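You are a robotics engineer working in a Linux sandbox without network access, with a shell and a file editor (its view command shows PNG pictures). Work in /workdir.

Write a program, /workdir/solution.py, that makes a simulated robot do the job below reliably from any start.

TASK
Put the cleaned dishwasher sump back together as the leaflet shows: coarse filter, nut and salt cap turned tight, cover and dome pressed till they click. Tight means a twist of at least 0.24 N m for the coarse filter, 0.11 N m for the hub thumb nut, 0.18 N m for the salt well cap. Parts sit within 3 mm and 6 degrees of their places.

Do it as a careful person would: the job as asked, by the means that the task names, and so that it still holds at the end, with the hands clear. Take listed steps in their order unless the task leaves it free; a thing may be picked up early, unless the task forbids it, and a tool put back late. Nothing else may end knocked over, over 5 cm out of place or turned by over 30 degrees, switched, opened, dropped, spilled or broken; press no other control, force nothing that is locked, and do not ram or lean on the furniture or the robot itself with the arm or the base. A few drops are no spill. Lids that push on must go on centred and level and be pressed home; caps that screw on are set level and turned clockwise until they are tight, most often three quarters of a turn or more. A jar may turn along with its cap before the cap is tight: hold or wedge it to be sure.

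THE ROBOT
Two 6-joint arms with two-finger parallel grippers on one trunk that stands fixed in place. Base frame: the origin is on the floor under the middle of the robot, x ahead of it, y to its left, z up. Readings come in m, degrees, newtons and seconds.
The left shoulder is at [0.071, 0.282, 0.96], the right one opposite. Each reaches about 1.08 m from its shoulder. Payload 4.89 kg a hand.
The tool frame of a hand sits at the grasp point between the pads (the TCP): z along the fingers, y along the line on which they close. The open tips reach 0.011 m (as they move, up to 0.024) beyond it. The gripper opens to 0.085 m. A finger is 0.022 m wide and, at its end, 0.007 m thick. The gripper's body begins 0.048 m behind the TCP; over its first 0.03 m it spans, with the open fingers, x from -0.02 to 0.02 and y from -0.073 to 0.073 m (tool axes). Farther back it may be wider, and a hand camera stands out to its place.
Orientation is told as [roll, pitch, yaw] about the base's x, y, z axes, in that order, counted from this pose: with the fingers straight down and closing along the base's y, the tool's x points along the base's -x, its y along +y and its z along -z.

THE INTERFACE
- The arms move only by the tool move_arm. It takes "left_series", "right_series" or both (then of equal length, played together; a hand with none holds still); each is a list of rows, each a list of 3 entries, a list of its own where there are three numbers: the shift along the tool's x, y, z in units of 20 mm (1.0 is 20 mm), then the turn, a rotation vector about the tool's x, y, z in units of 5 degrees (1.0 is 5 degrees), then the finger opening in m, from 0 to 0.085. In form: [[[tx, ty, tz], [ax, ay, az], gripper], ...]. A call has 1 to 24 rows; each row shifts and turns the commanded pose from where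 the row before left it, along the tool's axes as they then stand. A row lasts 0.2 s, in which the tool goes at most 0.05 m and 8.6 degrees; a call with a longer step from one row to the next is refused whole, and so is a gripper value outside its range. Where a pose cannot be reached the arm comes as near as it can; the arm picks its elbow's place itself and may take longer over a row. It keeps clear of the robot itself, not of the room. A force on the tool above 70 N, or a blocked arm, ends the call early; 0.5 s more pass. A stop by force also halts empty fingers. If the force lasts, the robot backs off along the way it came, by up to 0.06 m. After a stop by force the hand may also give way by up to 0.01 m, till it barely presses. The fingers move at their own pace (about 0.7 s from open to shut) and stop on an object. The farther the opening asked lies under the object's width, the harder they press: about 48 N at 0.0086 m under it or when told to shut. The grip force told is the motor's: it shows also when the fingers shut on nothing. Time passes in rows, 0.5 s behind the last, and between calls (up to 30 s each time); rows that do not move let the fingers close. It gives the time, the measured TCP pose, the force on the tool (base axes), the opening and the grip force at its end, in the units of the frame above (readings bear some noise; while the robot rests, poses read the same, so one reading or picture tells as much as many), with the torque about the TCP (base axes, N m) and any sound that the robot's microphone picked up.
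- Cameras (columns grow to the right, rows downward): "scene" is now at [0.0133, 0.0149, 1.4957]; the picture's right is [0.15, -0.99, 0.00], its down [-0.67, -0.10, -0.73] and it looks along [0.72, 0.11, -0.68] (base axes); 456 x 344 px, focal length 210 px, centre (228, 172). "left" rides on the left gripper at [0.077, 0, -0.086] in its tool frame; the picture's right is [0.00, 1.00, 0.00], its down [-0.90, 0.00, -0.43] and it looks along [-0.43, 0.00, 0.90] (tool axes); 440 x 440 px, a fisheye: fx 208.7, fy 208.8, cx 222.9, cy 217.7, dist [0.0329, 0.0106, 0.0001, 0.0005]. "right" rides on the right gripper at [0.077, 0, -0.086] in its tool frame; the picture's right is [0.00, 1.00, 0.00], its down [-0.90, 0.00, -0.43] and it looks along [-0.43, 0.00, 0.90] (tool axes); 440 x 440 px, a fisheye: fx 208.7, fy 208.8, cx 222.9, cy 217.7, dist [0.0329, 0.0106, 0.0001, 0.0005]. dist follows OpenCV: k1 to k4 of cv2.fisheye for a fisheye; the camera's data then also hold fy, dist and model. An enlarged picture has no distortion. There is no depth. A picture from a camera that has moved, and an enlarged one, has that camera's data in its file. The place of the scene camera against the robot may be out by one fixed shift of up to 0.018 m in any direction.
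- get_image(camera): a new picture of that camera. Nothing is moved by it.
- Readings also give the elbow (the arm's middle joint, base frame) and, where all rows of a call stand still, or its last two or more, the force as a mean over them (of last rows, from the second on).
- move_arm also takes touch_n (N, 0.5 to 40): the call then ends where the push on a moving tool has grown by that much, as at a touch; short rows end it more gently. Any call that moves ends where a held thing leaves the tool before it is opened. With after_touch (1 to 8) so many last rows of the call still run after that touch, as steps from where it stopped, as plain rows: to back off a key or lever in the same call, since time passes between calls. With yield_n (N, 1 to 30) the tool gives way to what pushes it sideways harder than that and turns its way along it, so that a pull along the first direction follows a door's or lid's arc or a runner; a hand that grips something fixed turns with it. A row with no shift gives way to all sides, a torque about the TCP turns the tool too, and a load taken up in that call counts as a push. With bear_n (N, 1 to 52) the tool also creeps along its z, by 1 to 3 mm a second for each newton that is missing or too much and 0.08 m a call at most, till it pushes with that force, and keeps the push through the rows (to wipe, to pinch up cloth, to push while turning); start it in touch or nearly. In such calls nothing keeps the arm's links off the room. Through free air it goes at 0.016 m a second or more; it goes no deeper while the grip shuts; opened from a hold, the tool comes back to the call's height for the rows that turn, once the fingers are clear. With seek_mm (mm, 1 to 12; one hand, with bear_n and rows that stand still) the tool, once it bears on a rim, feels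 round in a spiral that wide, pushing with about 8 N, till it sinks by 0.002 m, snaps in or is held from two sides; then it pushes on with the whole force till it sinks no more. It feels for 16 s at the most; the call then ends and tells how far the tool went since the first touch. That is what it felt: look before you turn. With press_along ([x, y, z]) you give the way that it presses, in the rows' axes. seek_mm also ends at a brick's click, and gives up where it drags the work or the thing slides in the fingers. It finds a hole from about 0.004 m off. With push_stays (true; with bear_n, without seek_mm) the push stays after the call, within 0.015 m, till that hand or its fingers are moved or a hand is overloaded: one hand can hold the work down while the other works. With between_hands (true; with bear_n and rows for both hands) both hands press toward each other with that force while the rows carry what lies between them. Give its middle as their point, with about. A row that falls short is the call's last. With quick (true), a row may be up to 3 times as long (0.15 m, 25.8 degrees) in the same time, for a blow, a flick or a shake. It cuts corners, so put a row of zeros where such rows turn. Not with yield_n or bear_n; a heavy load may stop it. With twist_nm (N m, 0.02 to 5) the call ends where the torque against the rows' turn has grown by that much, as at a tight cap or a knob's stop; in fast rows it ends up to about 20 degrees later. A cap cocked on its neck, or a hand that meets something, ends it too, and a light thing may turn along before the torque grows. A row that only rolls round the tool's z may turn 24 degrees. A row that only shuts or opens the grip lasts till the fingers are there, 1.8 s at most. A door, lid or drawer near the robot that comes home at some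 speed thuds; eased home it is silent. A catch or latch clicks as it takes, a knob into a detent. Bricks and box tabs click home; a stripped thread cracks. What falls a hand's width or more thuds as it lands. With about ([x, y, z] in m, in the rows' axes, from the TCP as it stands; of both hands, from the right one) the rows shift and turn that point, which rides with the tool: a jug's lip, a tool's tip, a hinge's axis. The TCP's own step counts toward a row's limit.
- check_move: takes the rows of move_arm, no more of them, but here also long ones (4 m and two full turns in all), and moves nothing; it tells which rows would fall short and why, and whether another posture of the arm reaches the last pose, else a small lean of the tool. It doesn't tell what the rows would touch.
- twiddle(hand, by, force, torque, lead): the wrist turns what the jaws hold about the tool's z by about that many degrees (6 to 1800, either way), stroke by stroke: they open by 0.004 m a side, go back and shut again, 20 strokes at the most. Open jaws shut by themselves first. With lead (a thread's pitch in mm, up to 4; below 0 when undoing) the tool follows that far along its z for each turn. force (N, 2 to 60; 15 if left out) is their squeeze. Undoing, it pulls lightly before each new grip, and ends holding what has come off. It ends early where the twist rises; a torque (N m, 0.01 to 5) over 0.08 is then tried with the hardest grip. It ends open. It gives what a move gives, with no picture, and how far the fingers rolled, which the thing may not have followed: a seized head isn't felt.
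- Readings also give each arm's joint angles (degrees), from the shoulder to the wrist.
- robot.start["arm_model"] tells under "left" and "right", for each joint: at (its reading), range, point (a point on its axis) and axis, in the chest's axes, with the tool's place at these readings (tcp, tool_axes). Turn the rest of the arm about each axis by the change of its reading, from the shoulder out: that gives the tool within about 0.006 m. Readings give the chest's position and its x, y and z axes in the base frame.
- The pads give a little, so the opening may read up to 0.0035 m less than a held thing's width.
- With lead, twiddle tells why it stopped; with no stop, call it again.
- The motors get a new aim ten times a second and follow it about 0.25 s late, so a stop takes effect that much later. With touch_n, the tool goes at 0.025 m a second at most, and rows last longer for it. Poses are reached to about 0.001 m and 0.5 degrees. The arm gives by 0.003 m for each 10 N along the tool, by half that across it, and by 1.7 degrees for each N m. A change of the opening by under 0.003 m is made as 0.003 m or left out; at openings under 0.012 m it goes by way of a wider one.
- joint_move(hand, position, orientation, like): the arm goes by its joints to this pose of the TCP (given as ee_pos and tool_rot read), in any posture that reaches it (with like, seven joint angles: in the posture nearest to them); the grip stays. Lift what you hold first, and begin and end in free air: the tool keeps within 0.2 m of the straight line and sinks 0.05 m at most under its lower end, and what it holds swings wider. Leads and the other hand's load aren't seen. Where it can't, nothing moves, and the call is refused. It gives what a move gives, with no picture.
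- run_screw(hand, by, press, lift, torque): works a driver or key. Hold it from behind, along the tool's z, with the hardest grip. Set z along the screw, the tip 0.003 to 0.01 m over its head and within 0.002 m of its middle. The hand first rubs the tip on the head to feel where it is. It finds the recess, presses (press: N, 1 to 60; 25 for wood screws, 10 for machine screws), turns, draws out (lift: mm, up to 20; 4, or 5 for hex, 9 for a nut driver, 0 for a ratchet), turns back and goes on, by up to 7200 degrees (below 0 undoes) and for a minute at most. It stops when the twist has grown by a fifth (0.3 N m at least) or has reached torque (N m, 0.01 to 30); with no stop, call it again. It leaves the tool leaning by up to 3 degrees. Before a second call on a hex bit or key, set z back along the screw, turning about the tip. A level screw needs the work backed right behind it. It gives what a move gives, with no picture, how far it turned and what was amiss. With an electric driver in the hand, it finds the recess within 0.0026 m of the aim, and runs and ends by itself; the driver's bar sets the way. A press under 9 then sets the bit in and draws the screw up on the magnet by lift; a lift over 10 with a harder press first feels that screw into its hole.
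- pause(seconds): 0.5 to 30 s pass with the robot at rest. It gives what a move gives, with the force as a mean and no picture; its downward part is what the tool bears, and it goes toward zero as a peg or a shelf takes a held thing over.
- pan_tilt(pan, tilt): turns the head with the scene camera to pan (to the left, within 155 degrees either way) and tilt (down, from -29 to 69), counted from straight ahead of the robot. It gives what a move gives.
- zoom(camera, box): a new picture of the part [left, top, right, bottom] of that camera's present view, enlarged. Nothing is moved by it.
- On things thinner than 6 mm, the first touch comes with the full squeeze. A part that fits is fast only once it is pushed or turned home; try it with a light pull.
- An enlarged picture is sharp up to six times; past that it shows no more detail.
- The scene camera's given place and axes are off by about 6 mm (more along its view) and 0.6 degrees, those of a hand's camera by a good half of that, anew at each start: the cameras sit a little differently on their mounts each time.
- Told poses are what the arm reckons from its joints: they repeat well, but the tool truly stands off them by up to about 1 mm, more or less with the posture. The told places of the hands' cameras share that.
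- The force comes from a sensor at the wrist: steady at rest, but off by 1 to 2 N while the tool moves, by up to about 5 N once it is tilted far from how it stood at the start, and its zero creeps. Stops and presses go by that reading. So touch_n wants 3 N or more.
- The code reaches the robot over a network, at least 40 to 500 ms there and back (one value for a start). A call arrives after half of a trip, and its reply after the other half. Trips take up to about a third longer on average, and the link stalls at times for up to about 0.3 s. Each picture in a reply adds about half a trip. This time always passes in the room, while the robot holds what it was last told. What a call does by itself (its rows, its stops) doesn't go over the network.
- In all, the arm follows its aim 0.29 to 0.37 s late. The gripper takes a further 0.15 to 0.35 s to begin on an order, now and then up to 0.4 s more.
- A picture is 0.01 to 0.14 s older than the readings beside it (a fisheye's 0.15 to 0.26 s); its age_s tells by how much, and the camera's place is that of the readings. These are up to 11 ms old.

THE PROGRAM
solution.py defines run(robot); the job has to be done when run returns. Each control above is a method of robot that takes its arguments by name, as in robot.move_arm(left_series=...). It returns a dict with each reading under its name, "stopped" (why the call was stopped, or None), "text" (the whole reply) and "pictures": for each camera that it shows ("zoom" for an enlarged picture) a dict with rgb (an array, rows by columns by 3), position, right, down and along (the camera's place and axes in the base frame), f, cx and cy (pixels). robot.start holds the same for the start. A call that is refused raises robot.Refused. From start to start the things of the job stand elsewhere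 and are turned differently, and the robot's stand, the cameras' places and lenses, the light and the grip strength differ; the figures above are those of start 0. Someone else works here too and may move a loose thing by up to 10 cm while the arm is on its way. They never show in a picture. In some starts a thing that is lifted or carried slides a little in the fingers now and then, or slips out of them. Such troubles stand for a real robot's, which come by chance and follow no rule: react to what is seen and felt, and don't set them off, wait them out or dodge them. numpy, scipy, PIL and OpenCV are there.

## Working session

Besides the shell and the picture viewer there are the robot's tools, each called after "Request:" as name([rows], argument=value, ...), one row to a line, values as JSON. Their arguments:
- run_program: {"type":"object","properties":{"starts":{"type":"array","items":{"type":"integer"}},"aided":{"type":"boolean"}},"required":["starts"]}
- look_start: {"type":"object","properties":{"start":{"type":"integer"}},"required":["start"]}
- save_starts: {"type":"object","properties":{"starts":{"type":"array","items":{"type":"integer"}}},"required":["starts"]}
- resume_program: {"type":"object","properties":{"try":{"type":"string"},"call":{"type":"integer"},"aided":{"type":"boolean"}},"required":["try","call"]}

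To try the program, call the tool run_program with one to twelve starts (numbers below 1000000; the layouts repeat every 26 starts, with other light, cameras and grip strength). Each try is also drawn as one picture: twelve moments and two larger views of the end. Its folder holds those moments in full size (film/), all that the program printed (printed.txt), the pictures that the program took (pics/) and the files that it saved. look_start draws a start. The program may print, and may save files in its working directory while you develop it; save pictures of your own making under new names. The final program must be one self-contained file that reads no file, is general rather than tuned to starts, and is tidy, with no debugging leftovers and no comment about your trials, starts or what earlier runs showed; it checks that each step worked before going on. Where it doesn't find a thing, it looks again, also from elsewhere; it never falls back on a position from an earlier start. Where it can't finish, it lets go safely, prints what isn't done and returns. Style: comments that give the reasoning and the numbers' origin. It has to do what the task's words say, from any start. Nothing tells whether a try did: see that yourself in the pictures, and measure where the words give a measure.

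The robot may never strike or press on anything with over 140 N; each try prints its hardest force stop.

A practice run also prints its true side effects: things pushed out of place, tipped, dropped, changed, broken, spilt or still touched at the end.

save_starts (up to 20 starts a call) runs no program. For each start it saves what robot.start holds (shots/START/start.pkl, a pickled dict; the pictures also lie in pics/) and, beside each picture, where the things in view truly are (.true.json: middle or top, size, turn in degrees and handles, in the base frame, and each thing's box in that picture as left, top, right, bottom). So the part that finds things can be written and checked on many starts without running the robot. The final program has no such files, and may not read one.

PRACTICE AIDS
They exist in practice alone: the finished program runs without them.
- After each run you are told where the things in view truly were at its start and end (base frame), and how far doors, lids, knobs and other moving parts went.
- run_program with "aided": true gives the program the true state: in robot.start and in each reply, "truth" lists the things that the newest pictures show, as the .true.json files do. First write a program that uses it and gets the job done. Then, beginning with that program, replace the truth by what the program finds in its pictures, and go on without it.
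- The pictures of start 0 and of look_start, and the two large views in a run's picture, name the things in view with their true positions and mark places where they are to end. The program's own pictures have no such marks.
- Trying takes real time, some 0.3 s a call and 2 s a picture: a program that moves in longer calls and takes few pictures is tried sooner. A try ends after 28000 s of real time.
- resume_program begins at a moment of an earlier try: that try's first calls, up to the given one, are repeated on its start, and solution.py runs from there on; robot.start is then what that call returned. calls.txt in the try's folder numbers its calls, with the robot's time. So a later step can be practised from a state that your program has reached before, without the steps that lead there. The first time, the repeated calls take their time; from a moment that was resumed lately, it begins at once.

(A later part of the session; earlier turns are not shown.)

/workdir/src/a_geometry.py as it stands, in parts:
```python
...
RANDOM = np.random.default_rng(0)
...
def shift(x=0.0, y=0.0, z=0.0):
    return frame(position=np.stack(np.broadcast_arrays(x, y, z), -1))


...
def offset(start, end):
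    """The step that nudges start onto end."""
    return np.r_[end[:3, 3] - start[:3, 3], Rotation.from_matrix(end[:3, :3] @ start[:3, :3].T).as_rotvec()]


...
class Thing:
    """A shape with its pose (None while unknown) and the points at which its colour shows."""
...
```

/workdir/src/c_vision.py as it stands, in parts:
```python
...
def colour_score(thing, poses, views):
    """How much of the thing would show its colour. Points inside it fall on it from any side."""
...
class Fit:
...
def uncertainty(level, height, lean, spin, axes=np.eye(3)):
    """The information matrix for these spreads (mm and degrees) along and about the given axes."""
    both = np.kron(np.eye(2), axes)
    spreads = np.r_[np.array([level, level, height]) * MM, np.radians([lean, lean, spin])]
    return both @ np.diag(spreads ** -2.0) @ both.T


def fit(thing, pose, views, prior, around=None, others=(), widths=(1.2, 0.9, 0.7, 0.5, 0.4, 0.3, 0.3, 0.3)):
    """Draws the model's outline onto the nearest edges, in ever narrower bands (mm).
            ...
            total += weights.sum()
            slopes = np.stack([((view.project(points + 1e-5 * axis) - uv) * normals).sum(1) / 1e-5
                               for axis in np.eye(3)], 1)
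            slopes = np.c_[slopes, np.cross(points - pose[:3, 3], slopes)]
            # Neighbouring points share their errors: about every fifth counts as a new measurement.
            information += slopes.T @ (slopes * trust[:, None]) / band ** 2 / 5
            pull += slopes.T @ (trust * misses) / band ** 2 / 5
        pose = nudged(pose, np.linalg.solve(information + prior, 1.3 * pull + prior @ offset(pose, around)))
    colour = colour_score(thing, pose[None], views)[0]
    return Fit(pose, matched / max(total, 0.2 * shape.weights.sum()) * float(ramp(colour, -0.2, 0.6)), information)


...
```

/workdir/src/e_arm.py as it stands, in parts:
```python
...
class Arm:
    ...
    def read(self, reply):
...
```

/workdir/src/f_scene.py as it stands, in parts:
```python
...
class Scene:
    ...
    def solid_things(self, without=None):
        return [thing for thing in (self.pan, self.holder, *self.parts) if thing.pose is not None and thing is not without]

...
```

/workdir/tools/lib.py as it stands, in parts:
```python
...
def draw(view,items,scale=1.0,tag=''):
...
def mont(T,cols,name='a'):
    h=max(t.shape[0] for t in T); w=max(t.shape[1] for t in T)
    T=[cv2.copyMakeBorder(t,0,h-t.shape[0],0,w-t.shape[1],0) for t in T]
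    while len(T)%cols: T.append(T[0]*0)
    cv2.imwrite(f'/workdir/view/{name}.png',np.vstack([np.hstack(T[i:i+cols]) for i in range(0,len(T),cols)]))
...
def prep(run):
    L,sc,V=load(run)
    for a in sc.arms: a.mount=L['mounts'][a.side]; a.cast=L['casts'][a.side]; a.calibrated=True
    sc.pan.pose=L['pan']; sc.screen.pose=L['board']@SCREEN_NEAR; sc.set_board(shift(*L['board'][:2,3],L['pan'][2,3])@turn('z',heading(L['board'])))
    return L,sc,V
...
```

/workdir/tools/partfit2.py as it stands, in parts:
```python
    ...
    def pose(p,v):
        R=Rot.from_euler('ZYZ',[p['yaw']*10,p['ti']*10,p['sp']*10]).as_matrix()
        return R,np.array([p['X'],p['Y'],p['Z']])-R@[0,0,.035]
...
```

```bash
cd /workdir && cat src/f_scene.py; cat tools/lib.py tools/refine.py tools/r1.py tools/mv.py
```

```text
# --------------------------------------------------------------------- scene

FOUND = 0.5     # fit quality from which a thing counts as seen; wrong matches stay well under it
LOOSE = uncertainty(4, 4, 12, 12)
LEVEL = uncertainty(4, 0.3, 0.2, 8)


class Scene:
    """What is known of the room, the pan and the parts, and the looking that keeps it up to date."""

    def __init__(self, robot):
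        self.board, self.holder, self.screen = make_board(), make_holder(), make_screen()
        self.pan, self.parts = make_pan(), make_parts()
        self.room = []
        self.arms = [Arm(robot, side, self) for side in ("right", "left")]
        # Travel stays over the tallest loose part (70 mm), wherever one may have been put meanwhile.
        self.clutter = Thing("clutter", Shape().box(-1000, 1000, -2000, 2000, -700, 72), shift(1.5, 0, BOARD_TOP))
        self.trunk = Thing("trunk", Shape().box(-300, 200, -520, 520, 0, 1060).box(-300, 150, -160, 160, 0, 1650),
                           np.eye(4))

    def other(self, arm):
        return self.arms[arm is self.arms[0]]

    def solid_things(self, without=None):
        return [thing for thing in (self.pan, self.holder, *self.parts) if thing.pose is not None and thing is not without]

    def in_way_of_hand(self, without=None):
        return self.room + [self.trunk] + [self.board] * (self.board.pose is not None) + self.solid_things(without)

    def in_way_of_travel(self, arm):
        return self.in_way_of_hand(arm.held) + [self.clutter, self.other(arm).as_obstacle()]

    def make_way_for(self, arm):
        if self.other(arm).calibrated:
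            self.park(self.other(arm))

    def park(self, arm):
        """Takes an arm out to its own side, where it hides nothing and touches nothing."""
        if arm.parked:
            return
        sign = arm.linkage.sign
        spots = [shift(x, sign * y, z) @ turn("z", yaw) @ turn("y", lean) @ FINGERS_DOWN
                 for y in (0.62, 0.52, 0.42) for lean in (0, 25, -25) for z in (1.02, 1.1, 0.95)
                 for x in (0.6, 0.7, 0.8, 0.9, 0.5) for yaw in (0,)]
        joints, ok = arm.linkage.solve(np.array(spots), arm.posture)
        for i in np.flatnonzero(ok & (arm.travel_room(joints) > 5 * MM))[:3]:
            with suppress(Trouble):
                arm.travel(spots[i], make_way=False)
                break
        arm.parked = True

    def over_pan(self, point):
        return bool(np.all(np.abs(apply(inverse(self.pan.pose), point[None])[0, :2]) < -self.pan.shape.low[:2]))

    def support(self, points):
        """Height of whatever lies under the points: table, board, or the pan and what sits in it."""
        own = apply(inverse(self.board.pose), points)
        on_board = np.all((own[:, :2] > self.board.shape.low[:2]) & (own[:, :2] < self.board.shape.high[:2]), 1)
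        top = self.board.pose[2, 3]
        height = np.where(on_board, top, top + self.board.shape.low[2])
        levels = top + np.arange(1, 135, 2) * MM
        near = np.flatnonzero(np.linalg.norm(points[:, :2] - self.pan.pose[:2, 3], axis=1) < 0.19)
        column = np.stack(np.broadcast_arrays(points[near, :1], points[near, 1:2], levels), -1)
        for thing in [self.pan] + [part for part in self.parts if part.seated]:
            inside = thing.distance(column, 0.0) < 0
            height[near] = np.maximum(height[near], (inside * (levels + MM)).max(1, initial=0))
        return height

    def resting(self, part, spots, attitudes):
        """The part in each attitude, with its middle over each spot and its lowest edge on the support."""
        centred = attitudes @ shift(*-part.shape.middle)
        outline = np.r_[part.shape.edges[:, 0], [[0, 0, 0]]]
        centred = raised(centred, -apply(centred, outline)[..., 2].min(1))
        return combine(shift(spots[:, 0], spots[:, 1], self.support(spots)), centred)

    def attitudes(self, part, step, odd=False):
        """The ways a part may lie, in turns that move its ends by about step. Odd ones are rarer."""
        yaws = turn("z", np.linspace(0, 360, max(8, round(5 * part.shape.radius / step)), endpoint=False))
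        if not part.round:
            flat = yaws[:len(yaws) // len(part.spins) + 1]
            return combine(flat, turn("y", np.array([-6, 6]))) if odd else flat
        tall = bool(part.shape.high[2] > 50 * MM)
        ways = [np.eye(4)[None]] * (not odd) + [combine(yaws, turn("y", part.lying))] * (tall != odd)
        if odd:
            ways += [combine(yaws[::2], turn("y", 27))] + [turn("y", np.array([180]))] * (not part.reversible)
        return np.concatenate(ways)

    # ---- board, pan and cameras

    def set_board(self, pose):
        self.board.pose = pose
        self.room = make_room(pose) + [self.screen] * (self.screen.pose is not None)
        self.clutter.pose = pose @ shift(0.7)

    def set_pan(self, pose):
        for part in self.parts:
            if part.seated:
                part.pose = pose @ inverse(self.pan.pose) @ part.pose
        self.pan.pose = pose

    def find_pan(self):
        """From high up with the right hand, whose elbow has nothing in its way. Returns the pictures."""
        arm = self.arms[0]
        for x, y, z, yaw in ((0.64, -0.1, 1.14, 0), (0.7, -0.22, 1.1, 25), (0.55, -0.15, 1.2, -20)):
            arm.travel(shift(x, y, z) @ turn("z", yaw) @ FINGERS_DOWN)
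            views = [arm.zoom(np.array([0.82, side, TABLE_TOP]), 0.36) for side in (-0.2, 0.22)]
            seen = self.search_pan(shift(0.85, 0.03, BOARD_TOP), views, 0.2, 0.35)
            if seen.quality > 0.6 * FOUND:
                self.pan.pose = shift(*seen.pose[:2, 3], BOARD_TOP) @ turn("z", heading(seen.pose))
                self.set_board(shift(*self.pan.pose[:3, 3]))    # will do till the board has been measured
                return views
        raise Trouble("the pan is not to be seen")

    def find_board(self, views):
        """The pan stands near the board's middle, and the robot faces the board's long side."""
        for view in views:
            view.forget()
        poses = combine(self.board.pose, grid(0.09, 0.15, 0.01), turn("z", np.arange(-12, 13, 1.5)))
        guesses = search(self.board, poses, views, 0.01, keep=5, lean=0, lift=0)
        seen = best_fit(self.board, guesses, views, uncertainty(10, 0.1, 0.01, 2), widths=(5, 4, 3, 2, 1.5, 1.5),
                        others=[self.pan])
        if seen.quality < 0.6 * FOUND:
            raise Trouble("the board is not to be seen")
        self.set_board(shift(*seen.pose[:2, 3], self.pan.pose[2, 3]) @ turn("z", heading(seen.pose)))

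    def find_screen(self):
        """The left elbow may start within millimetres of the screen, so the right hand measures it first."""
        arm, views = self.arms[0], []
        self.screen.pose = self.board.pose @ SCREEN_NEAR
        self.set_board(self.board.pose)
        corner = apply(self.screen.pose, np.array([[0.05, 0, 0.05]]))[0]
        # From over the left arm, and rolled so that the fingers are not in the way.
        for x, z in ((0.33, 1.48), (0.53, 1.46), (0.68, 1.36)):
            with suppress(Trouble):
                arm.travel(shift(x, 0, z) @ turn("z", 95) @ turn("y", -66) @ turn("z", 65) @ FINGERS_DOWN)
                views.append(arm.zoom(corner, 0.18))
        guesses = search(self.screen, combine(grid(0.05, 0.06, 0.006), self.screen.pose), views, 0.006, lean=0, lift=0)
        guesses = [frame(self.screen.pose[:3, :3], guess[:3, 3]) for guess in guesses]
        seen = best_fit(self.screen, guesses, views, uncertainty(10, 0.1, 0.05, 0.05), widths=(4, 3, 2, 2, 1.5, 1.5, 1, 1))
        # One view alone does not tell how far off it is.
        if len(views) < 2 or seen.quality < FOUND:
            raise Trouble("the screen beside the left arm is not to be seen")
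        self.screen.pose = seen.pose

    def search_pan(self, around, views, half_x, half_y):
        poses = combine(shift(*around[:3, 3]), grid(half_x, half_y, 0.016), turn("z", np.arange(0, 360, 6)))
        # The pan's outline is nearly the same when turned half round, so both ways are tried in detail.
        found = search(self.pan, poses, views, 0.014, keep=3, lean=0.2, lift=0.4)
        found += search(self.pan, combine(found[0], turn("z", 180), grid(0.01, 0.01, 0.005)), views, 0.008,
                        keep=1, lean=0.2, lift=0.4) if found else []
        return best_fit(self.pan, found, views, uncertainty(10, 6, 1, 3), others=[p for p in self.parts if p.seated])

    def calibrate(self, arm, count):
        """Finds how the camera sits on its hand, from pictures of the pan taken at different rolls and slants.

        The told place is off by up to a centimetre in the picture; the parts have 1 to 2 mm of play.
        """
        views, sightings, start = [], [], self.pan.pose
        for i in range(2 * count):
            distance, slant = ((0.3, 12), (0.2, 32), (0.3, 35))[i % 3]
            point = apply(self.pan.pose, np.array([[0.07 * (-1) ** i, -0.02, 0.06]]))[0]
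            views.append(arm.look(point, 0.4 * distance, distance, slant, unlike=views, ignore=[self.pan]))
            guesses = search(self.pan, combine(self.pan.pose, grid(0.02, 0.02, 0.004)), views[-1:], 0.006,
                             keep=1, lean=0.4)
            seen = best_fit(self.pan, guesses, views[-1:], uncertainty(5, 5, 1, 1))
            if seen.quality > FOUND:
                seen = fit(self.pan, seen.pose, views[-1:], uncertainty(10, 10, 2, 2), widths=(0.6, 0.5, 0.4, 0.4))
                sightings.append((views[-1], inverse(views[-1].camera) @ seen.pose, seen.information))
                self.adjust(arm, sightings, start)
            if len(sightings) == count:
                break
        if len(sightings) < 2:
            raise Trouble(f"the {arm.side} camera does not make out the pan")
        chroma = []
        for view, _, _ in sightings:
            row, column, ok = view.lookup(view.project(apply(self.pan.pose, self.pan.core)))
            chroma += list((view.image[row, column][:, [0, 2]] - view.image[row, column][:, 1:2])[ok])
        # The pan's deck is a slightly blue grey.
        arm.cast, arm.calibrated = np.median(chroma, 0) - [-0.01, 0.02], True
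        return views

    def adjust(self, arm, sightings, start):
        """Least squares for the pan's pose and the camera's mount, from the pan as each picture showed it."""
        trusted = self.other(arm).calibrated
        for _ in range(3):
            # The mount is off by some 4 mm and 0.4 degrees; the pan stands level.
            normal, pull = np.zeros((12, 12)), np.zeros(12)
            normal[:6, :6] = uncertainty(0.5, 0.5, 0.01, 0.1) if trusted else uncertainty(30, 5, 0.01, 10)
            normal[6:, 6:] = uncertainty(5, 5, 0.5, 0.5)
            pull[:6] = normal[:6, :6] @ offset(self.pan.pose, start)
            pull[6:] = normal[6:, 6:] @ offset(arm.mount, np.eye(4))
            for view, relative, information in sightings:
                seen = view.camera @ relative
                slopes = np.c_[np.eye(6), -np.stack([offset(seen, view.told @ nudged(arm.mount, 1e-5 * axis) @ relative)
                                                     for axis in np.eye(6)], 1) / 1e-5]
                # The told tool poses are themselves off by some 0.3 mm, differently in each posture.
                weight = np.linalg.inv(np.linalg.inv(information + np.eye(6))
                                       + np.linalg.inv(uncertainty(0.3, 0.3, 0.05, 0.05)))
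                normal += slopes.T @ weight @ slopes
                pull += slopes.T @ weight @ offset(self.pan.pose, seen)
            step = np.linalg.solve(normal, pull)
            self.pan.pose, arm.mount = nudged(self.pan.pose, step[:6]), nudged(arm.mount, step[6:])

    def refresh_pan(self, view):
        """Takes the pan's place from this picture; says whether it still stands about where it stood."""
        others = self.solid_things(self.pan)
        seen = fit(self.pan, self.pan.pose, [view], uncertainty(2, 0.05, 0.01, 0.7), others=others)
        if seen.quality < FOUND:
            guesses = search(self.pan, combine(self.pan.pose, grid(0.008, 0.008, 0.004)), [view], 0.004, keep=1,
                             lean=0, lift=0)
            seen = best_fit(self.pan, guesses, [view], uncertainty(2, 0.05, 0.01, 0.7), others=others)
        if seen.quality >= FOUND:
            self.set_pan(shift(*seen.pose[:2, 3], self.pan.pose[2, 3]) @ turn("z", heading(seen.pose)))
        return seen.quality >= FOUND

    def relocate_pan(self):
        views = []
        for _ in range(3):
            views.append(self.look(self.pan.centre(), 0.26, 0.4, 20, unlike=views, ignore=self.solid_things()))
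            seen = self.search_pan(self.pan.pose, views[-1:], 0.13, 0.13)
            if seen.quality > FOUND:
                self.set_pan(shift(*seen.pose[:2, 3], self.pan.pose[2, 3]) @ turn("z", heading(seen.pose)))
                return
        raise Trouble("the pan is not to be seen")

    # ---- parts

    def look(self, point, half, distance, slant, unlike=(), ignore=(), arm=None):
        """A view by the given arm, or by the one that is handier."""
        def cost(candidate):
            best = next(candidate.stations(point, half, distance, slant, unlike, ignore), (None, np.inf))[1]
            return best + 1.5 * candidate.parked + 3 * np.linalg.norm(point - candidate.linkage.shoulder)

        arms = [arm] if arm else sorted((a for a in self.arms if a.calibrated), key=cost)
        for candidate in arms:
            try:
                return candidate.look(point, half, distance, slant, unlike, ignore)
            except Trouble:
                if candidate is arms[-1]:
                    raise

    def survey(self, slant=8):
        """Six overlapping pictures that cover the board and a hand's width of the table round it."""
        tiles = [(-0.1, 0.29), (0.11, 0.29), (-0.13, 0), (0.13, 0), (0.11, -0.29), (-0.1, -0.29)]
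        views = []
        for point in apply(self.board.pose, np.c_[tiles, np.full(6, 0.02)]):
            try:
                views.append(self.look(point, 0.17, 0.34, slant, ignore=self.solid_things()))
            except Trouble:
                continue
        return views

    def candidates(self, part, views, around, half_x, half_y, step, odd=False, on_pan=False):
        """Fits of the part at the likeliest places in that rectangle, clear of what is known to be elsewhere."""
        spots = combine(around, grid(half_x, half_y, step))[:, :3, 3]
        spots = spots[apply(inverse(self.board.pose), spots)[:, 0] > self.room[0].shape.low[0]]    # on the table
        others = self.solid_things(part)
        probes = np.c_[spots[:, :2], self.support(spots) + 4 * MM]
        if not on_pan:
            probes[:, 2] = self.board.pose[2, 3] + 4 * MM
        for thing in others:
            free = thing.distance(probes, 0.01) > (8 * MM if thing in self.parts and not thing.seated else MM)
            spots, probes = spots[free], probes[free]
        if len(spots) == 0:
            return []
        poses = self.resting(part, spots, self.attitudes(part, step, odd))
        freedom = 1.0 if odd else 0.3
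        guesses = search(part, poses, views, step, 3 if part.colour in HUES else 6, freedom, freedom, others)
        fits = [self.settled(part, fit(part, pose, views, LOOSE, others=others), views) for pose in guesses]
        return [f for f in fits if overlap(part, f.pose[None], others)[0] < 4 * MM]

    def settled(self, part, free, views):
        """A part that seems to stand nearly level on the board or table does so exactly."""
        pose = free.pose
        if part.reversible and tilt(pose) > 90:
            pose = pose @ shift(z=part.shape.high[2]) @ turn("x", 180)
        floor = self.support(pose[None, :3, 3])[0]
        if tilt(pose) < (12 if part.round else 3) and abs(pose[2, 3] - floor) < 6 * MM:
            level = shift(*part.centre(pose)[:2], floor) @ turn("z", heading(pose)) @ shift(*-part.shape.middle[:2])
            flat = fit(part, level, views, LEVEL, others=self.solid_things(part))
            if flat.quality > free.quality - 0.04:
                return flat
        return Fit(pose, free.quality, free.information)

    def find_parts(self):
        """First sight of all parts. The surest go first, so that look-alikes are left their own places."""
        views = self.survey()
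        board = fit(self.board, shift(*self.board.pose[:2, 3], self.pan.pose[2, 3]) @ turn("z", heading(self.board.pose)),
                    views, uncertainty(10, 0.1, 0.01, 2), widths=(5, 4, 3, 2, 1.5, 1, 1), others=[self.pan])
        self.set_board(board.pose)
        for odd in (False, True):
            for part in sorted(self.parts, key=lambda p: (p.colour not in HUES, -p.shape.radius)):
                if part.pose is None:
                    found = self.candidates(part, views, self.board.pose, 0.23, 0.47, self.step_for(part), odd)
                    best = max(found, key=lambda f: f.quality, default=None)
                    if best and best.quality > FOUND:
                        part.pose = best.pose
        guesses = search(self.holder, combine(self.board.pose, grid(0.19, 0.38, 0.004)), views, 0.004, lean=0, lift=0,
                         others=self.solid_things())
        holder = best_fit(self.holder, guesses, views, LEVEL, others=self.solid_things())
        self.holder.pose = holder.pose if holder.quality > 0.8 * FOUND else None

    @staticmethod
    def step_for(part):
        """A search grid of a fifth of the part's size loses none of them."""
        return float(np.clip(part.shape.radius / 5, 4 * MM, 9 * MM))

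    def inspect(self, part):
        """Two close pictures from different sides. Says whether the part is where it was thought to be."""
        centre, views = part.centre(), []
        ignore = [part] + ([self.pan] + [p for p in self.parts if p.seated]) * self.over_pan(centre)
        for _ in range(2):
            views.append(self.look(centre, part.shape.radius + 0.02, max(0.2, 2.4 * part.shape.radius), 24, views, ignore,
                                   arm=views[0].arm if views else None))
        others = self.solid_things(part)
        guesses = search(part, combine(grid(0.006, 0.006, 0.003), part.pose), views, 4 * MM, keep=1)
        found = [self.settled(part, best_fit(part, guesses + [part.pose], views, LOOSE, others=others), views)]
        for odd in (False, True):
            if max(f.quality for f in found) < 0.75:
                found += self.candidates(part, views, shift(*centre), 0.02, 0.02, 4 * MM, odd, on_pan=True)
        best = max(found, key=lambda f: f.quality)
        if best.quality > FOUND:
            part.pose = best.pose
        return best.quality > FOUND

    def locate(self, part):
        """Makes sure of a part's pose: where it was last seen, then round there, then everywhere."""
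        last = None if part.pose is None else part.centre()
        if last is not None and self.inspect(part):
            return
        for attempt in range(0 if last is not None else 1, 4):
            part.pose = None
            if attempt == 0:
                views = []
                for _ in range(2):
                    views.append(self.look(last, 0.16, 0.32, 15, unlike=views, ignore=self.solid_things()))
                area = (shift(*last), 0.13, 0.13)
            else:
                views, area = self.survey(slant=(8, 25, 35)[attempt - 1]), (self.board.pose, 0.3, 0.55)
            self.drop_missing(views)
            for odd in (False, True):
                found = self.candidates(part, views, *area, self.step_for(part), odd, on_pan=True)
                for guess in sorted(found, key=lambda f: -f.quality)[:2]:
                    if guess.quality > 0.8 * FOUND:
                        part.pose = guess.pose
                        if self.inspect(part):
                            return
                        part.pose = None
        raise Trouble(f"the {part.name} is not to be found")

    def drop_missing(self, views):
        """Forgets loose parts that the pictures ought to show and don't, so that their places are searched too."""
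        for part in self.parts:
            if part.pose is not None and not part.seated:
                showing = [v for v in views if v.lookup(v.project(apply(part.pose, part.core)))[2].all()
                           and not hidden(part.centre()[None], v.camera[:3, 3], self.solid_things(part))[0]]
                if showing and fit(part, part.pose, showing, LOOSE, others=self.solid_things(part)).quality < 0.6 * FOUND:
                    part.pose = None
import pickle,sys,time,glob,json
exec(''.join(open(f).read() for f in sorted(glob.glob('/workdir/src/[a-z]_*.py'))))
np.set_printoptions(precision=2,suppress=True,linewidth=170)
class FakeRobot:
    def __init__(s,start): s.start=pickle.load(open(f'/workdir/shots/{start%26}/start.pkl','rb'))
def load(run,start=None):
    start=int(run.split('start')[1]) if start is None else start
    L=pickle.load(open(f'/workdir/runs/{run}/log.pkl','rb'))
    sc=Scene(FakeRobot(start if start%26<13 else 0)); arms={a.side:a for a in sc.arms}
    V=[]
    for d in L['views']:
        a=arms[d['side']]; a.pose,a.gap=d['pose'],d['gap']; v=View(d['picture'],a); v.d=d; V.append(v)
    return L,sc,V
def draw(view,items,scale=1.0,tag=''):
    im=view.rgb[:,:,::-1].astype(float); im=np.clip((im/np.percentile(im,99.5))**0.8*255,0,255).astype(np.uint8).copy()
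    im=cv2.resize(im,None,fx=scale,fy=scale,interpolation=cv2.INTER_CUBIC if scale>1 else cv2.INTER_AREA)
    for thing,pose in items:
        if pose is None: continue
        eye=view.camera[:3,3]; p,t,w=thing.shape.outline(apply(inverse(pose),eye[None])); p=apply(pose,p[0]); ok=w[0]>0
        ok[ok]=~hidden(p[ok],eye,[Thing('',thing.shape,pose)])
        for u,v in (view.project(p[ok])+0.5)*scale-0.5:
            if abs(u)<5000 and abs(v)<5000: cv2.circle(im,(int(u*16),int(v*16)),10,(0,0,255),-1,cv2.LINE_AA,4)
    cv2.putText(im,str(tag),(5,18),0,0.55,(0,255,255),2)
    return im
def mont(T,cols,name='a'):
    h=max(t.shape[0] for t in T); w=max(t.shape[1] for t in T)
    T=[cv2.copyMakeBorder(t,0,h-t.shape[0],0,w-t.shape[1],0) for t in T]
    while len(T)%cols: T.append(T[0]*0)
    cv2.imwrite(f'/workdir/view/{name}.png',np.vstack([np.hstack(T[i:i+cols]) for i in range(0,len(T),cols)]))
def pp(p): return f"{p[:3,3]*1e3} yaw {heading(p):.2f} tilt {tilt(p):.2f}"
TN={'spray arm':'short spray arm'}
def prep(run):
    L,sc,V=load(run)
    for a in sc.arms: a.mount=L['mounts'][a.side]; a.cast=L['casts'][a.side]; a.calibrated=True
    sc.pan.pose=L['pan']; sc.screen.pose=L['board']@SCREEN_NEAR; sc.set_board(shift(*L['board'][:2,3],L['pan'][2,3])@turn('z',heading(L['board'])))
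    return L,sc,V
RUNS=['015_start26','015_start31','015_start36','015_start37','020_start38']
exec(open('/workdir/tools/lib.py').read())
def refine(make,params,cases,part,steps=(0.6,0.3,0.15),fixed=()):
    """cases: (views,pose,prior,others)"""
    def q(P):
        t=Thing('',make(**P),colour=part.colour,core=part.core)
        return np.mean([fit(t,pose,vs,prior,others=o,widths=(0.7,0.5,0.3,0.25,0.2)).quality for vs,pose,prior,o in cases])
    best=q(params); print('start',round(best,3))
    for st in steps:
        for _ in range(3):
            imp=False
            for k in params:
                if k in fixed: continue
                for d in (st,-st):
                    P={**params,k:round(params[k]+d,2)}; s=q(P)
                    if s>best+1e-3: best,params,imp=s,P,True; break
            if not imp: break
    print(round(best,3),params); return params
exec(open('/workdir/tools/refine.py').read())
L,sc,V=prep('023_start4'); p=sc.parts[0]
def make(R,z0,z1,rf,r,h): return Shape(spacing=1.5).tube(rf,0,z0,top=0,side=0).tube(R,z0,z1,top=0.7,foot=0.2,side=1).tube(r,z1,h,foot=0.2,side=1)
G=grasps_of(p)
cases=[([V[23],V[24]],V[25].d['parts'][p.name][0],uncertainty(2,.5,.3,10),[])]+[([V[i]],V[i].d['pose']@V[i].d['in_hand'],uncertainty(1,.7,3,10),[]) for i in (26,42,50,55,62,70,77)]
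P=refine(make,dict(R=11.4,z0=3,z1=7,rf=9.5,r=5.5,h=21),cases,p)
t=Thing('',make(**P),colour=p.colour,core=p.core); T=[]
for vs,pose,prior,o in cases[:6]:
    f=fit(t,pose,vs,prior); print(round(f.quality,2),offset(pose,f.pose)[:3]*1e3); T.append(draw(vs[0],[(t,f.pose)],0.8))
mont(T,3)
import sys,re
run,a,b=sys.argv[1],int(sys.argv[2]),int(sys.argv[3]); step=int(sys.argv[4]) if len(sys.argv)>4 else 1
k=0
for l in open(f'/workdir/runs/{run}/moves.txt'):
    n=int(l.split()[0])
    if a<=n<=b:
        if k%step==0:
            l=re.sub(r" j \[.*?\]","",l); l=re.sub(r"(left|right) joints allow[^|]*\|?","",l); l=l.replace('move_arm ','').replace("'",'').replace(', ',' ')
            print(l.rstrip()[:210])
        k+=1
```

```bash
cd /workdir && grep -n "pan False\|pan True" runs/024_start*/trace.txt | cut -c1-150 | head -70
```

```text
runs/024_start0/trace.txt:23:[70 182s v27 c56]   pan True [906.71  89.99 749.59] yaw 86.0 tilt 0.0 [0.79]
runs/024_start0/trace.txt:34:[124 290s v37 c66]   pan False [906.71  89.99 749.59] yaw 86.0 tilt 0.0 [0.33, 0.29]
runs/024_start0/trace.txt:42:[156 355s v43 c72]   pan False [906.71  89.99 749.59] yaw 86.0 tilt 0.0 [0.33, 0.2]
runs/024_start0/trace.txt:50:[191 425s v49 c77]   pan False [906.71  89.99 749.59] yaw 86.0 tilt 0.0 [0.34, 0.19]
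runs/024_start0/trace.txt:58:[226 494s v55 c83]   pan False [906.71  89.99 749.59] yaw 86.0 tilt 0.0 [0.33, 0.29]
runs/024_start0/trace.txt:66:[261 560s v61 c89]   pan False [906.71  89.99 749.59] yaw 86.0 tilt 0.0 [0.32, 0.2]
runs/024_start0/trace.txt:76:[294 624s v67 c94]   pan False [906.71  89.99 749.59] yaw 86.0 tilt 0.0 [0.31, 0.3]
runs/024_start0/trace.txt:84:[330 692s v73 c100]   pan False [906.71  89.99 749.59] yaw 86.0 tilt 0.0 [0.3, 0.25]
runs/024_start0/trace.txt:92:[366 760s v79 c106]   pan False [906.71  89.99 749.59] yaw 86.0 tilt 0.0 [0.29, 0.28]
runs/024_start0/trace.txt:100:[402 830s v85 c113]   pan False [906.71  89.99 749.59] yaw 86.0 tilt 0.0 [0.3, 0.27]
runs/024_start0/trace.txt:108:[438 900s v91 c120]   pan False [906.71  89.99 749.59] yaw 86.0 tilt 0.0 [0.28, 0.28]
runs/024_start0/trace.txt:119:[479 981s v101 c130]   pan True [906.52  90.05 749.59] yaw 85.9 tilt 0.0 [0.66]
runs/024_start0/trace.txt:132:[545 1111s v112 c146]   pan True [906.56  89.99 749.59] yaw 85.8 tilt 0.0 [0.7]
runs/024_start0/trace.txt:136:[562 1149s v115 c150]   pan True [905.94  90.16 749.59] yaw 85.9 tilt 0.0 [0.69]
runs/024_start0/trace.txt:140:[819 1460s v118 c155]   pan True [905.79  90.06 749.59] yaw 85.9 tilt 0.0 [0.68]
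runs/024_start0/trace.txt:148:[854 1530s v125 c163]   pan False [905.79  90.06 749.59] yaw 85.9 tilt 0.0 [0.38, 0.32]
runs/024_start0/trace.txt:156:[888 1589s v131 c169]   pan False [905.79  90.06 749.59] yaw 85.9 tilt 0.0 [0.33, 0.31]
runs/024_start3/trace.txt:23:[71 187s v27 c61]   pan False [833.7   28.7  748.76] yaw -89.8 tilt 0.0 [0.43, 0.43]
runs/024_start3/trace.txt:43:[137 339s v42 c107]   pan False [833.7   28.7  748.76] yaw -89.8 tilt 0.0 [0.4, 0.44]
runs/024_start3/trace.txt:51:[172 407s v48 c113]   pan False [833.7   28.7  748.76] yaw -89.8 tilt 0.0 [0.37, 0.42]
runs/024_start3/trace.txt:59:[206 472s v54 c120]   pan False [833.7   28.7  748.76] yaw -89.8 tilt 0.0 [0.38, 0.45]
runs/024_start3/trace.txt:67:[241 540s v60 c127]   pan False [833.7   28.7  748.76] yaw -89.8 tilt 0.0 [0.39, 0.44]
runs/024_start3/trace.txt:75:[275 604s v66 c132]   pan False [833.7   28.7  748.76] yaw -89.8 tilt 0.0 [0.39, 0.45]
runs/024_start3/trace.txt:88:[329 698s v75 c138]   pan False [833.7   28.7  748.76] yaw -89.8 tilt 0.0 [0.45, 0.42]
runs/024_start3/trace.txt:96:[363 750s v81 c142]   pan False [833.7   28.7  748.76] yaw -89.8 tilt 0.0 [0.46, 0.28]
runs/024_start3/trace.txt:104:[397 805s v87 c146]   pan False [833.7   28.7  748.76] yaw -89.8 tilt 0.0 [0.46, 0.42]
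runs/024_start3/trace.txt:112:[431 858s v93 c150]   pan False [833.7   28.7  748.76] yaw -89.8 tilt 0.0 [0.43, 0.44]
runs/024_start3/trace.txt:122:[464 921s v99 c158]   pan True [834.8   28.6  748.76] yaw -90.3 tilt 0.0 [0.54]
runs/024_start3/trace.txt:130:[501 997s v106 c167]   pan False [834.8   28.6  748.76] yaw -90.3 tilt 0.0 [0.09, 0.08]
runs/024_start3/trace.txt:138:[534 1060s v112 c174]   pan False [834.8   28.6  748.76] yaw -90.3 tilt 0.0 [0.08, 0.09]
runs/024_start3/trace.txt:146:[567 1124s v118 c182]   pan False [834.8   28.6  748.76] yaw -90.3 tilt 0.0 [0.07, 0.09]
runs/024_start3/trace.txt:154:[603 1191s v124 c189]   pan False [834.8   28.6  748.76] yaw -90.3 tilt 0.0 [0.09, 0.11]
runs/024_start3/trace.txt:162:[638 1258s v130 c197]   pan False [834.8   28.6  748.76] yaw -90.3 tilt 0.0 [0.08, 0.09]
runs/024_start3/trace.txt:172:[668 1321s v136 c201]   pan True [834.88  28.01 748.76] yaw -89.8 tilt 0.0 [0.59]
runs/024_start4/trace.txt:23:[70 187s v28 c56]   pan True [834.88 129.64 749.45] yaw -90.0 tilt 0.0 [0.63]
runs/024_start4/trace.txt:29:[99 237s v33 c61]   pan True [835.   129.39 749.45] yaw -90.0 tilt 0.0 [0.64]
runs/024_start4/trace.txt:35:[126 285s v38 c65]   pan True [834.94 129.42 749.45] yaw -90.0 tilt 0.0 [0.61]
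runs/024_start4/trace.txt:38:[136 299s v40 c66]   pan True [834.92 129.2  749.45] yaw -90.0 tilt 0.0 [0.62]
runs/024_start4/trace.txt:45:[169 355s v45 c70]   pan True [834.91 129.15 749.45] yaw -90.0 tilt 0.0 [0.62]
runs/024_start4/trace.txt:48:[179 368s v47 c71]   pan True [834.75 129.56 749.45] yaw -89.8 tilt 0.0 [0.61]
runs/024_start4/trace.txt:55:[209 434s v52 c76]   pan False [834.75 129.56 749.45] yaw -89.8 tilt 0.0 [0.49, 0.45]
runs/024_start4/trace.txt:65:[239 489s v58 c81]   pan False [834.75 129.56 749.45] yaw -89.8 tilt 0.0 [0.39, 0.39]
runs/024_start4/trace.txt:73:[269 545s v64 c86]   pan False [834.75 129.56 749.45] yaw -89.8 tilt 0.0 [0.26, 0.26]
runs/024_start4/trace.txt:81:[303 607s v70 c92]   pan False [834.75 129.56 749.45] yaw -89.8 tilt 0.0 [0.42, 0.42]
runs/024_start4/trace.txt:89:[334 662s v76 c98]   pan False [834.75 129.56 749.45] yaw -89.8 tilt 0.0 [0.41, 0.4]
runs/024_start4/trace.txt:97:[368 724s v82 c103]   pan False [834.75 129.56 749.45] yaw -89.8 tilt 0.0 [0.4, 0.4]
runs/024_start4/trace.txt:107:[399 778s v88 c108]   pan False [834.75 129.56 749.45] yaw -89.8 tilt 0.0 [0.32, 0.31]
runs/024_start4/trace.txt:115:[431 832s v94 c112]   pan False [834.75 129.56 749.45] yaw -89.8 tilt 0.0 [0.38, 0.36]
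runs/024_start4/trace.txt:123:[465 890s v100 c116]   pan False [834.75 129.56 749.45] yaw -89.8 tilt 0.0 [0.41, 0.31]
runs/024_start4/trace.txt:131:[499 946s v106 c120]   pan False [834.75 129.56 749.45] yaw -89.8 tilt 0.0 [0.41, 0.48]
runs/024_start4/trace.txt:139:[530 999s v112 c124]   pan False [834.75 129.56 749.45] yaw -89.8 tilt 0.0 [0.4, 0.36]
runs/024_start4/trace.txt:149:[562 1057s v118 c130]   pan True [834.64 129.08 749.45] yaw -90.1 tilt 0.0 [0.61]
runs/024_start4/trace.txt:157:[594 1124s v125 c138]   pan True [834.71 129.26 749.45] yaw -90.0 tilt 0.0 [0.68]
runs/024_start4/trace.txt:161:[608 1156s v128 c143]   pan True [834.72 128.98 749.45] yaw -90.1 tilt 0.0 [0.72]
runs/024_start4/trace.txt:165:[1964 2689s v131 c153]   pan True [834.5  128.86 749.45] yaw -89.9 tilt 0.0 [0.7]
runs/024_start4/trace.txt:169:[3423 4323s v134 c165]   pan True [834.19 128.82 749.45] yaw -89.6 tilt 0.0 [0.71]
runs/024_start4/trace.txt:173:[4857 5932s v137 c175]   pan True [834.04 128.9  749.45] yaw -89.4 tilt 0.0 [0.72]
```

```bash
cd /workdir && cat > tools/k1.py <<'E'
exec(open('/workdir/tools/lib.py').read())
T=[]
for run,i in (('024_start0',36),('024_start0',66),('024_start3',26),('024_start3',105),('024_start4',63),('024_start4',124)):
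    L,sc,V=prep(run); v=V[i]; d=v.d
    for p in sc.parts: p.pose,p.seated=d['parts'][p.name]
    sc.pan.pose=d['pan']
    items=[(sc.pan,sc.pan.pose)]
    print(run,i,d['tag'],d['held'],v.rgb.shape, colour_score(sc.pan,sc.pan.pose[None],[v]))
    T.append(draw(v,items,360/max(v.rgb.shape[:2]),d['tag']))
mont(T,3)
E
python3 tools/k1.py
```

```text
024_start0 36 put:pump cover pump cover (440, 440, 3) [0.22]
024_start0 66 put:sump sieve sump sieve (440, 440, 3) [0.44]
024_start3 26 put:check valve check valve (440, 440, 3) [0.67]
024_start3 105 put:coarse filter coarse filter (440, 440, 3) [0.89]
024_start4 63 put:pump cover pump cover (440, 440, 3) [0.22]
024_start4 124 put:coarse filter coarse filter (440, 440, 3) [1.]
```

View /workdir/view/a.png

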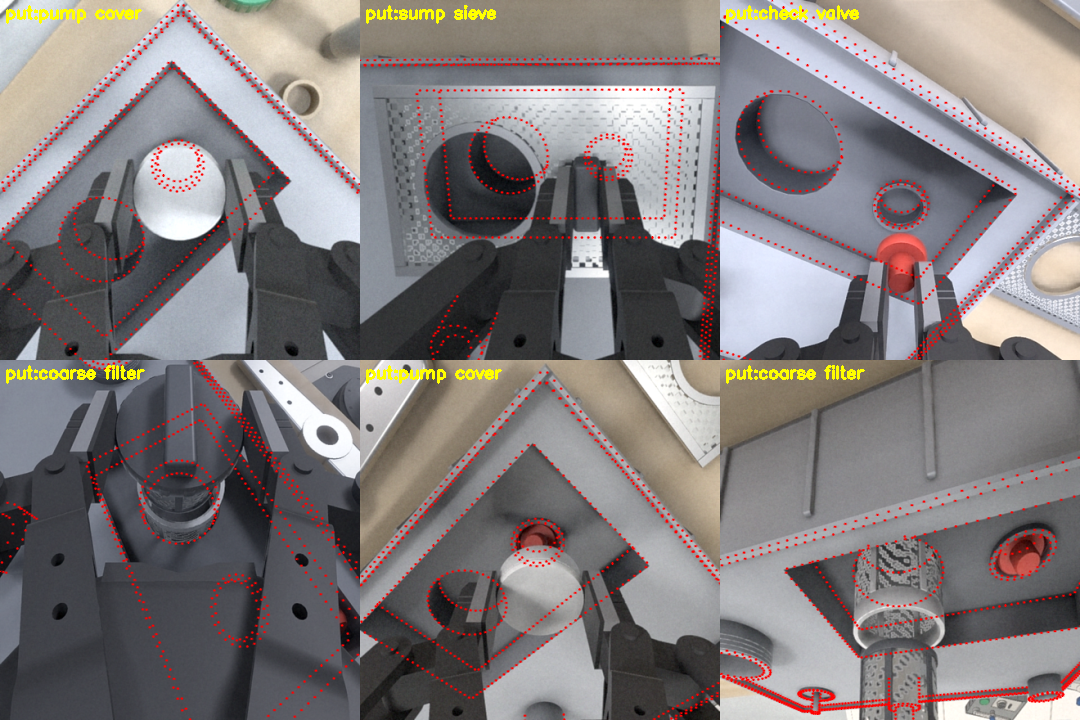

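```bash
cd /workdir && python3 - <<'E'
import re
s=open('src/c_vision.py').read()
s=s.replace("    colour = colour_score(thing, pose[None], views)[0]\n    return Fit(","    colour = colour_score(thing, pose[None], views)[0] if thing.colour else 1\n    return Fit(")
open('src/c_vision.py','w').write(s)
E
cat > tools/k2.py <<'E'
exec(open('/workdir/tools/lib.py').read())
for run in ('024_start0','024_start3','024_start4'):
    L,sc,V=prep(run); last=None
    idx=[i for i,v in enumerate(V) if v.d['tag'].startswith('put:') and V[i-1].d['tag'].startswith('look_in')]
    seen={}
    for i in idx:
        v=V[i]; d=v.d
        seen[d['held']]=seen.get(d['held'],0)+1
        if seen[d['held']]>2: continue
        for p in sc.parts: p.pose,p.seated=d['parts'][p.name]
        sc.pan.pose=d['pan']; o=sc.solid_things(sc.pan); t=Thing('',sc.pan.shape)
        f=fit(t,sc.pan.pose,[v],uncertainty(2,.05,.01,.7),others=o)
        bad=[]
        for k in range(16):
            r=RANDOM.uniform(0.005,0.05); a=k*np.pi/8
            bad.append(fit(t,shift(r*np.cos(a),r*np.sin(a))@sc.pan.pose,[v],uncertainty(2,.05,.01,.7),others=o).quality)
        tr=d['truth'].get('sump pan',{}).get('centre')
        print(run,i,d['held'],round(f.quality,2),'bad',np.round(sorted(bad)[-2:],2),offset(sc.pan.pose,f.pose)[:2]*1e3, np.sqrt(np.diag(np.linalg.inv(f.information[:2,:2]+np.eye(2))))*1e3)
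E
python3 tools/k2.py; python3 tools/mv.py 024_start4 609 645 | cut -c1-170
```

```text
024_start0 26 check valve 0.79 bad [0.74 0.79] [ 0.7 -0.3] [0.13 0.13]
024_start0 36 pump cover 0.63 bad [0.19 0.37] [-0.75  0.57] [0.08 0.09]
024_start0 42 pump cover 0.63 bad [0.37 0.38] [-1.26  0.67] [0.08 0.09]
024_start0 66 sump sieve 0.38 bad [0.3  0.31] [0.79 0.34] [0.08 0.29]
024_start0 72 sump sieve 0.37 bad [0.28 0.31] [0.61 0.16] [0.09 0.29]
024_start0 100 fine filter 0.66 bad [0.31 0.38] [-0.2   0.07] [0.08 0.09]
024_start0 111 coarse filter 0.7 bad [0.34 0.35] [ 0.05 -0.06] [0.09 0.09]
024_start0 124 feed pipe 0.47 bad [0.24 0.39] [ 0.49 -0.41] [0.12 0.13]
024_start0 130 feed pipe 0.41 bad [0.2  0.22] [ 0.77 -0.57] [0.14 0.13]
024_start3 26 check valve 0.43 bad [0.3 0.3] [1.96 0.55] [0.07 0.1 ]
024_start3 41 pump cover 0.4 bad [0.22 0.27] [1.68 0.79] [0.07 0.07]
024_start3 47 pump cover 0.37 bad [0.24 0.29] [1.28 0.25] [0.07 0.08]
024_start3 74 sump sieve 0.45 bad [0.27 0.36] [-0.39 -0.  ] [0.08 0.19]
024_start3 80 sump sieve 0.46 bad [0.3  0.33] [-0.49  0.13] [0.08 0.19]
024_start3 98 fine filter 0.54 bad [0.21 0.21] [ 1.1 -0.1] [0.07 0.11]
024_start3 105 coarse filter 0.09 bad [0.08 0.09] [-0.89  0.88] [0.3 0.4]
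024_start3 111 coarse filter 0.08 bad [0.08 0.12] [-1.14  1.15] [0.31 0.44]
024_start3 135 feed pipe 0.59 bad [0.31 0.41] [ 0.08 -0.59] [0.26 0.25]
024_start4 27 check valve 0.65 bad [0.28 0.35] [0.08 0.7 ] [0.07 0.07]
024_start4 32 check valve 0.64 bad [0.24 0.3 ] [ 0.12 -0.25] [0.07 0.08]
024_start4 57 pump cover 0.49 bad [0.23 0.28] [0.64 0.88] [0.08 0.08]
024_start4 63 pump cover 0.49 bad [0.27 0.28] [0.84 0.82] [0.08 0.09]
024_start4 87 sump sieve 0.32 bad [0.3  0.31] [ 0.01 -0.2 ] [0.1 0.2]
024_start4 93 sump sieve 0.38 bad [0.33 0.42] [ 0.07 -0.48] [0.09 0.19]
024_start4 117 fine filter 0.61 bad [0.2  0.24] [-0.11 -0.47] [0.07 0.09]
024_start4 124 coarse filter 0.68 bad [0.35 0.37] [0.07 0.17] [0.06 0.1 ]
609 left 2 {} pos [0.7874 0.147 0.9062] rot [0.0 -0.3 104.7] F [-0.1 -0.7 0.1] M [0.11 -0.03 0.0] gap 0.0624 0.0
610 left 2 {} pos [0.7874 0.1472 0.9061] rot [0.1 0.2 105.2] F [-0.1 -0.5 0.0] M [0.1 -0.03 0.01] gap 0.0624 0.1
611 left 2 {} pos [0.7875 0.1471 0.9074] rot [0.0 0.2 105.2] F [-0.3 -0.7 -0.1] M [0.12 -0.05 0.01] gap 0.0624 0.1
612 left 16 {touch_n: 4} pos [0.7875 0.147 0.8306] rot [0.0 -0.3 104.7] F [0.0 -0.9 0.4] M [0.14 0.01 0.0] gap 0.0624 0.0
613 left 2 {} pos [0.7875 0.1472 0.8305] rot [0.0 0.2 104.7] F [-0.5 -0.9 0.7] M [0.14 -0.07 0.01] gap 0.0624 0.0
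614 left 3 {} pos [0.7874 0.1471 0.8305] rot [0.0 0.2 104.7] F [-0.1 -1.1 0.5] M [0.16 -0.01 0.02] gap 0.0624 0.0
615 left 5 {} pos [0.788 0.1473 0.8309] rot [0.0 0.2 104.7] F [-0.2 -1.0 0.5] M [0.17 -0.04 -0.04] gap 0.0521 18.3
616 left 24 {twist_nm: 0.15 bear_n: 4} pos [0.7878 0.1474 0.8292] rot [0.0 -0.1 -4.8] F [-1.4 -0.2 6.0] M [0.11 0.04 0.04] gap 0.0521 18.0
617 left 24 {twist_nm: 0.15 bear_n: 4} pos [0.7879 0.1478 0.8278] rot [0.0 0.4 -81.8] F [-0.4 -1.1 1.4] M [0.23 -0.01 -0.03] gap 0.0516 17.2 stopped in row 18 (left hand)
618 left 10 {twist_nm: 0.15 bear_n: 4} pos [0.788 0.1475 0.8277] rot [0.0 0.1 -85.5] F [0.3 -1.7 0.4] M [0.16 -0.03 -0.53] gap 0.0516 17.0 stopped in row 3 (left hand): t
619 left 9 {twist_nm: 0.15 bear_n: 4} pos [0.788 0.1476 0.8275] rot [0.0 0.2 -86.7] F [-0.2 -1.6 0.3] M [0.23 -0.07 -0.51] gap 0.0521 18.1 stopped in row 2 (left hand): t
620 left 9 {twist_nm: 0.15 bear_n: 4} pos [0.788 0.1475 0.8274] rot [0.0 0.2 -87.3] F [0.0 -1.2 -0.3] M [0.19 -0.02 -0.46] gap 0.0521 17.7 stopped in row 2 (left hand): t
621 left 9 {twist_nm: 0.15 bear_n: 4} pos [0.788 0.1474 0.8273] rot [0.0 0.1 -88.1] F [0.2 -1.5 0.0] M [0.19 -0.03 -0.43] gap 0.0521 18.0 stopped in row 2 (left hand): th
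622 left 9 {twist_nm: 0.15 bear_n: 4} pos [0.7879 0.1471 0.8268] rot [0.0 0.1 -89.1] F [-0.1 -1.2 0.3] M [0.16 -0.04 -0.41] gap 0.0521 18.6 stopped in row 2 (left hand): 
623 left 9 {twist_nm: 0.15 bear_n: 4} pos [0.7879 0.1471 0.8267] rot [0.0 0.1 -90.0] F [0.7 -1.1 -0.1] M [0.13 0.04 -0.41] gap 0.0524 18.9 stopped in row 3 (left hand): t
624 left 9 {twist_nm: 0.15 bear_n: 4} pos [0.7878 0.147 0.8264] rot [0.1 0.1 -91.1] F [0.2 -1.1 -0.3] M [0.15 -0.02 -0.56] gap 0.0524 19.3 stopped in row 3 (left hand): t
625 left 8 {twist_nm: 0.15 bear_n: 4} pos [0.7878 0.1469 0.8261] rot [0.1 0.1 -92.2] F [0.1 -1.1 0.1] M [0.14 0.0 -0.57] gap 0.0524 19.6 stopped in row 3 (left hand): the
626 left 8 {twist_nm: 0.15 bear_n: 4} pos [0.7879 0.1469 0.8259] rot [0.1 0.1 -92.6] F [-1.7 -0.7 1.7] M [0.12 -0.22 -0.04] gap 0.0524 20.0 stopped in row 2 (left hand): 
627 left 8 {twist_nm: 0.15 bear_n: 4} pos [0.7878 0.1468 0.8258] rot [0.1 0.1 -95.0] F [0.4 -1.7 0.0] M [0.21 0.04 -0.04] gap 0.0524 19.7 stopped in row 3 (left hand): th
628 left 8 {twist_nm: 0.15 bear_n: 4} pos [0.7878 0.1468 0.8256] rot [0.1 0.1 -98.0] F [-0.4 -0.5 0.9] M [0.07 -0.01 -0.44] gap 0.0524 18.8 stopped in row 3 (left hand): 
629 left 7 {twist_nm: 0.15 bear_n: 4} pos [0.7877 0.1469 0.8256] rot [0.1 0.1 -99.0] F [-1.3 -1.0 2.4] M [0.2 0.37 -0.46] gap 0.0524 19.1 stopped in row 2 (left hand): th
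630 left 7 {twist_nm: 0.15 bear_n: 4} pos [0.7876 0.1468 0.8255] rot [0.1 0.2 -100.3] F [0.3 -0.7 1.5] M [0.17 0.36 -0.5] gap 0.0521 18.1 stopped in row 3 (left hand): th
631 left 6 {twist_nm: 0.15 bear_n: 4} pos [0.7876 0.1469 0.8255] rot [0.1 0.2 -101.0] F [0.3 -0.8 1.1] M [0.16 0.4 -0.33] gap 0.0521 18.1 stopped in row 2 (left hand): th
632 left 6 {twist_nm: 0.15 bear_n: 4} pos [0.7876 0.1469 0.8254] rot [0.1 0.2 -101.7] F [-0.3 -0.3 -0.3] M [0.01 -0.55 -0.02] gap 0.0516 16.5 stopped in row 3 (left hand)
633 left 6 {twist_nm: 0.15 bear_n: 4} pos [0.7876 0.1469 0.8253] rot [0.1 0.2 -104.2] F [-1.4 -0.6 2.3] M [0.16 0.21 -0.02] gap 0.0516 16.6 stopped in row 3 (left hand): 
634 left 6 {twist_nm: 0.15 bear_n: 4} pos [0.7876 0.1469 0.8251] rot [0.1 0.2 -107.2] F [-0.1 -1.4 -0.5] M [0.03 -0.48 -0.16] gap 0.0516 17.1 stopped in row 3 (left hand)
635 left 5 {twist_nm: 0.15 bear_n: 4} pos [0.7877 0.1467 0.8249] rot [0.1 0.2 -108.7] F [-0.4 -0.5 0.1] M [0.11 -0.06 -0.51] gap 0.0516 17.9 stopped in row 2 (left hand):
636 left 5 {twist_nm: 0.15 bear_n: 4} pos [0.7877 0.1468 0.8249] rot [0.1 0.2 -109.4] F [-0.2 -0.4 0.1] M [0.11 -0.05 -0.45] gap 0.0521 17.2 stopped in row 3 (left hand):
637 left 5 {twist_nm: 0.15 bear_n: 4} pos [0.7876 0.1466 0.8247] rot [0.1 0.2 -110.1] F [-0.2 -1.0 0.6] M [0.15 -0.03 -0.44] gap 0.0521 17.8 stopped in row 3 (left hand):
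638 left 4 {twist_nm: 0.15 bear_n: 4} pos [0.7876 0.1467 0.8246] rot [0.2 0.2 -110.7] F [-0.2 -0.7 0.3] M [0.15 -0.08 -0.41] gap 0.0521 17.9 stopped in row 2 (left hand):
639 left 4 {twist_nm: 0.15 bear_n: 4} pos [0.7876 0.1465 0.8245] rot [0.1 0.2 -111.5] F [-0.2 -0.9 0.4] M [0.12 -0.02 -0.41] gap 0.0521 18.0 stopped in row 2 (left hand):
640 left 4 {twist_nm: 0.15 bear_n: 4} pos [0.7875 0.1468 0.8242] rot [0.2 0.2 -112.6] F [0.8 -0.4 -0.5] M [0.12 -0.03 -0.44] gap 0.0521 19.1 stopped in row 2 (left hand):
641 left 4 {twist_nm: 0.15 bear_n: 4} pos [0.7875 0.1465 0.8241] rot [0.0 0.2 -113.2] F [-0.4 -0.6 0.1] M [0.1 0.0 -0.53] gap 0.0524 18.3 stopped in row 2 (left hand): th
642 left 4 {twist_nm: 0.15 bear_n: 4} pos [0.7875 0.1468 0.8239] rot [0.1 0.2 -114.1] F [-0.4 -0.7 0.2] M [0.18 -0.14 -0.52] gap 0.0524 19.1 stopped in row 3 (left hand):
643 left 4 {twist_nm: 0.15 bear_n: 4} pos [0.7874 0.1465 0.8238] rot [0.0 0.2 -114.8] F [-0.3 -1.8 0.1] M [0.1 -0.14 -0.53] gap 0.0524 19.1 stopped in row 3 (left hand): 
644 left 4 {twist_nm: 0.15 bear_n: 4} pos [0.7876 0.1469 0.8237] rot [0.1 0.2 -115.6] F [-0.1 0.0 0.5] M [0.05 -0.33 -0.47] gap 0.0524 19.4 stopped in row 3 (left hand): 
645 left 3 {twist_nm: 0.15 bear_n: 4} pos [0.7878 0.147 0.8236] rot [0.1 0.2 -116.5] F [0.8 -1.4 -0.3] M [0.2 -0.32 -0.32] gap 0.0524 19.1 stopped in row 2 (left hand): t
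```

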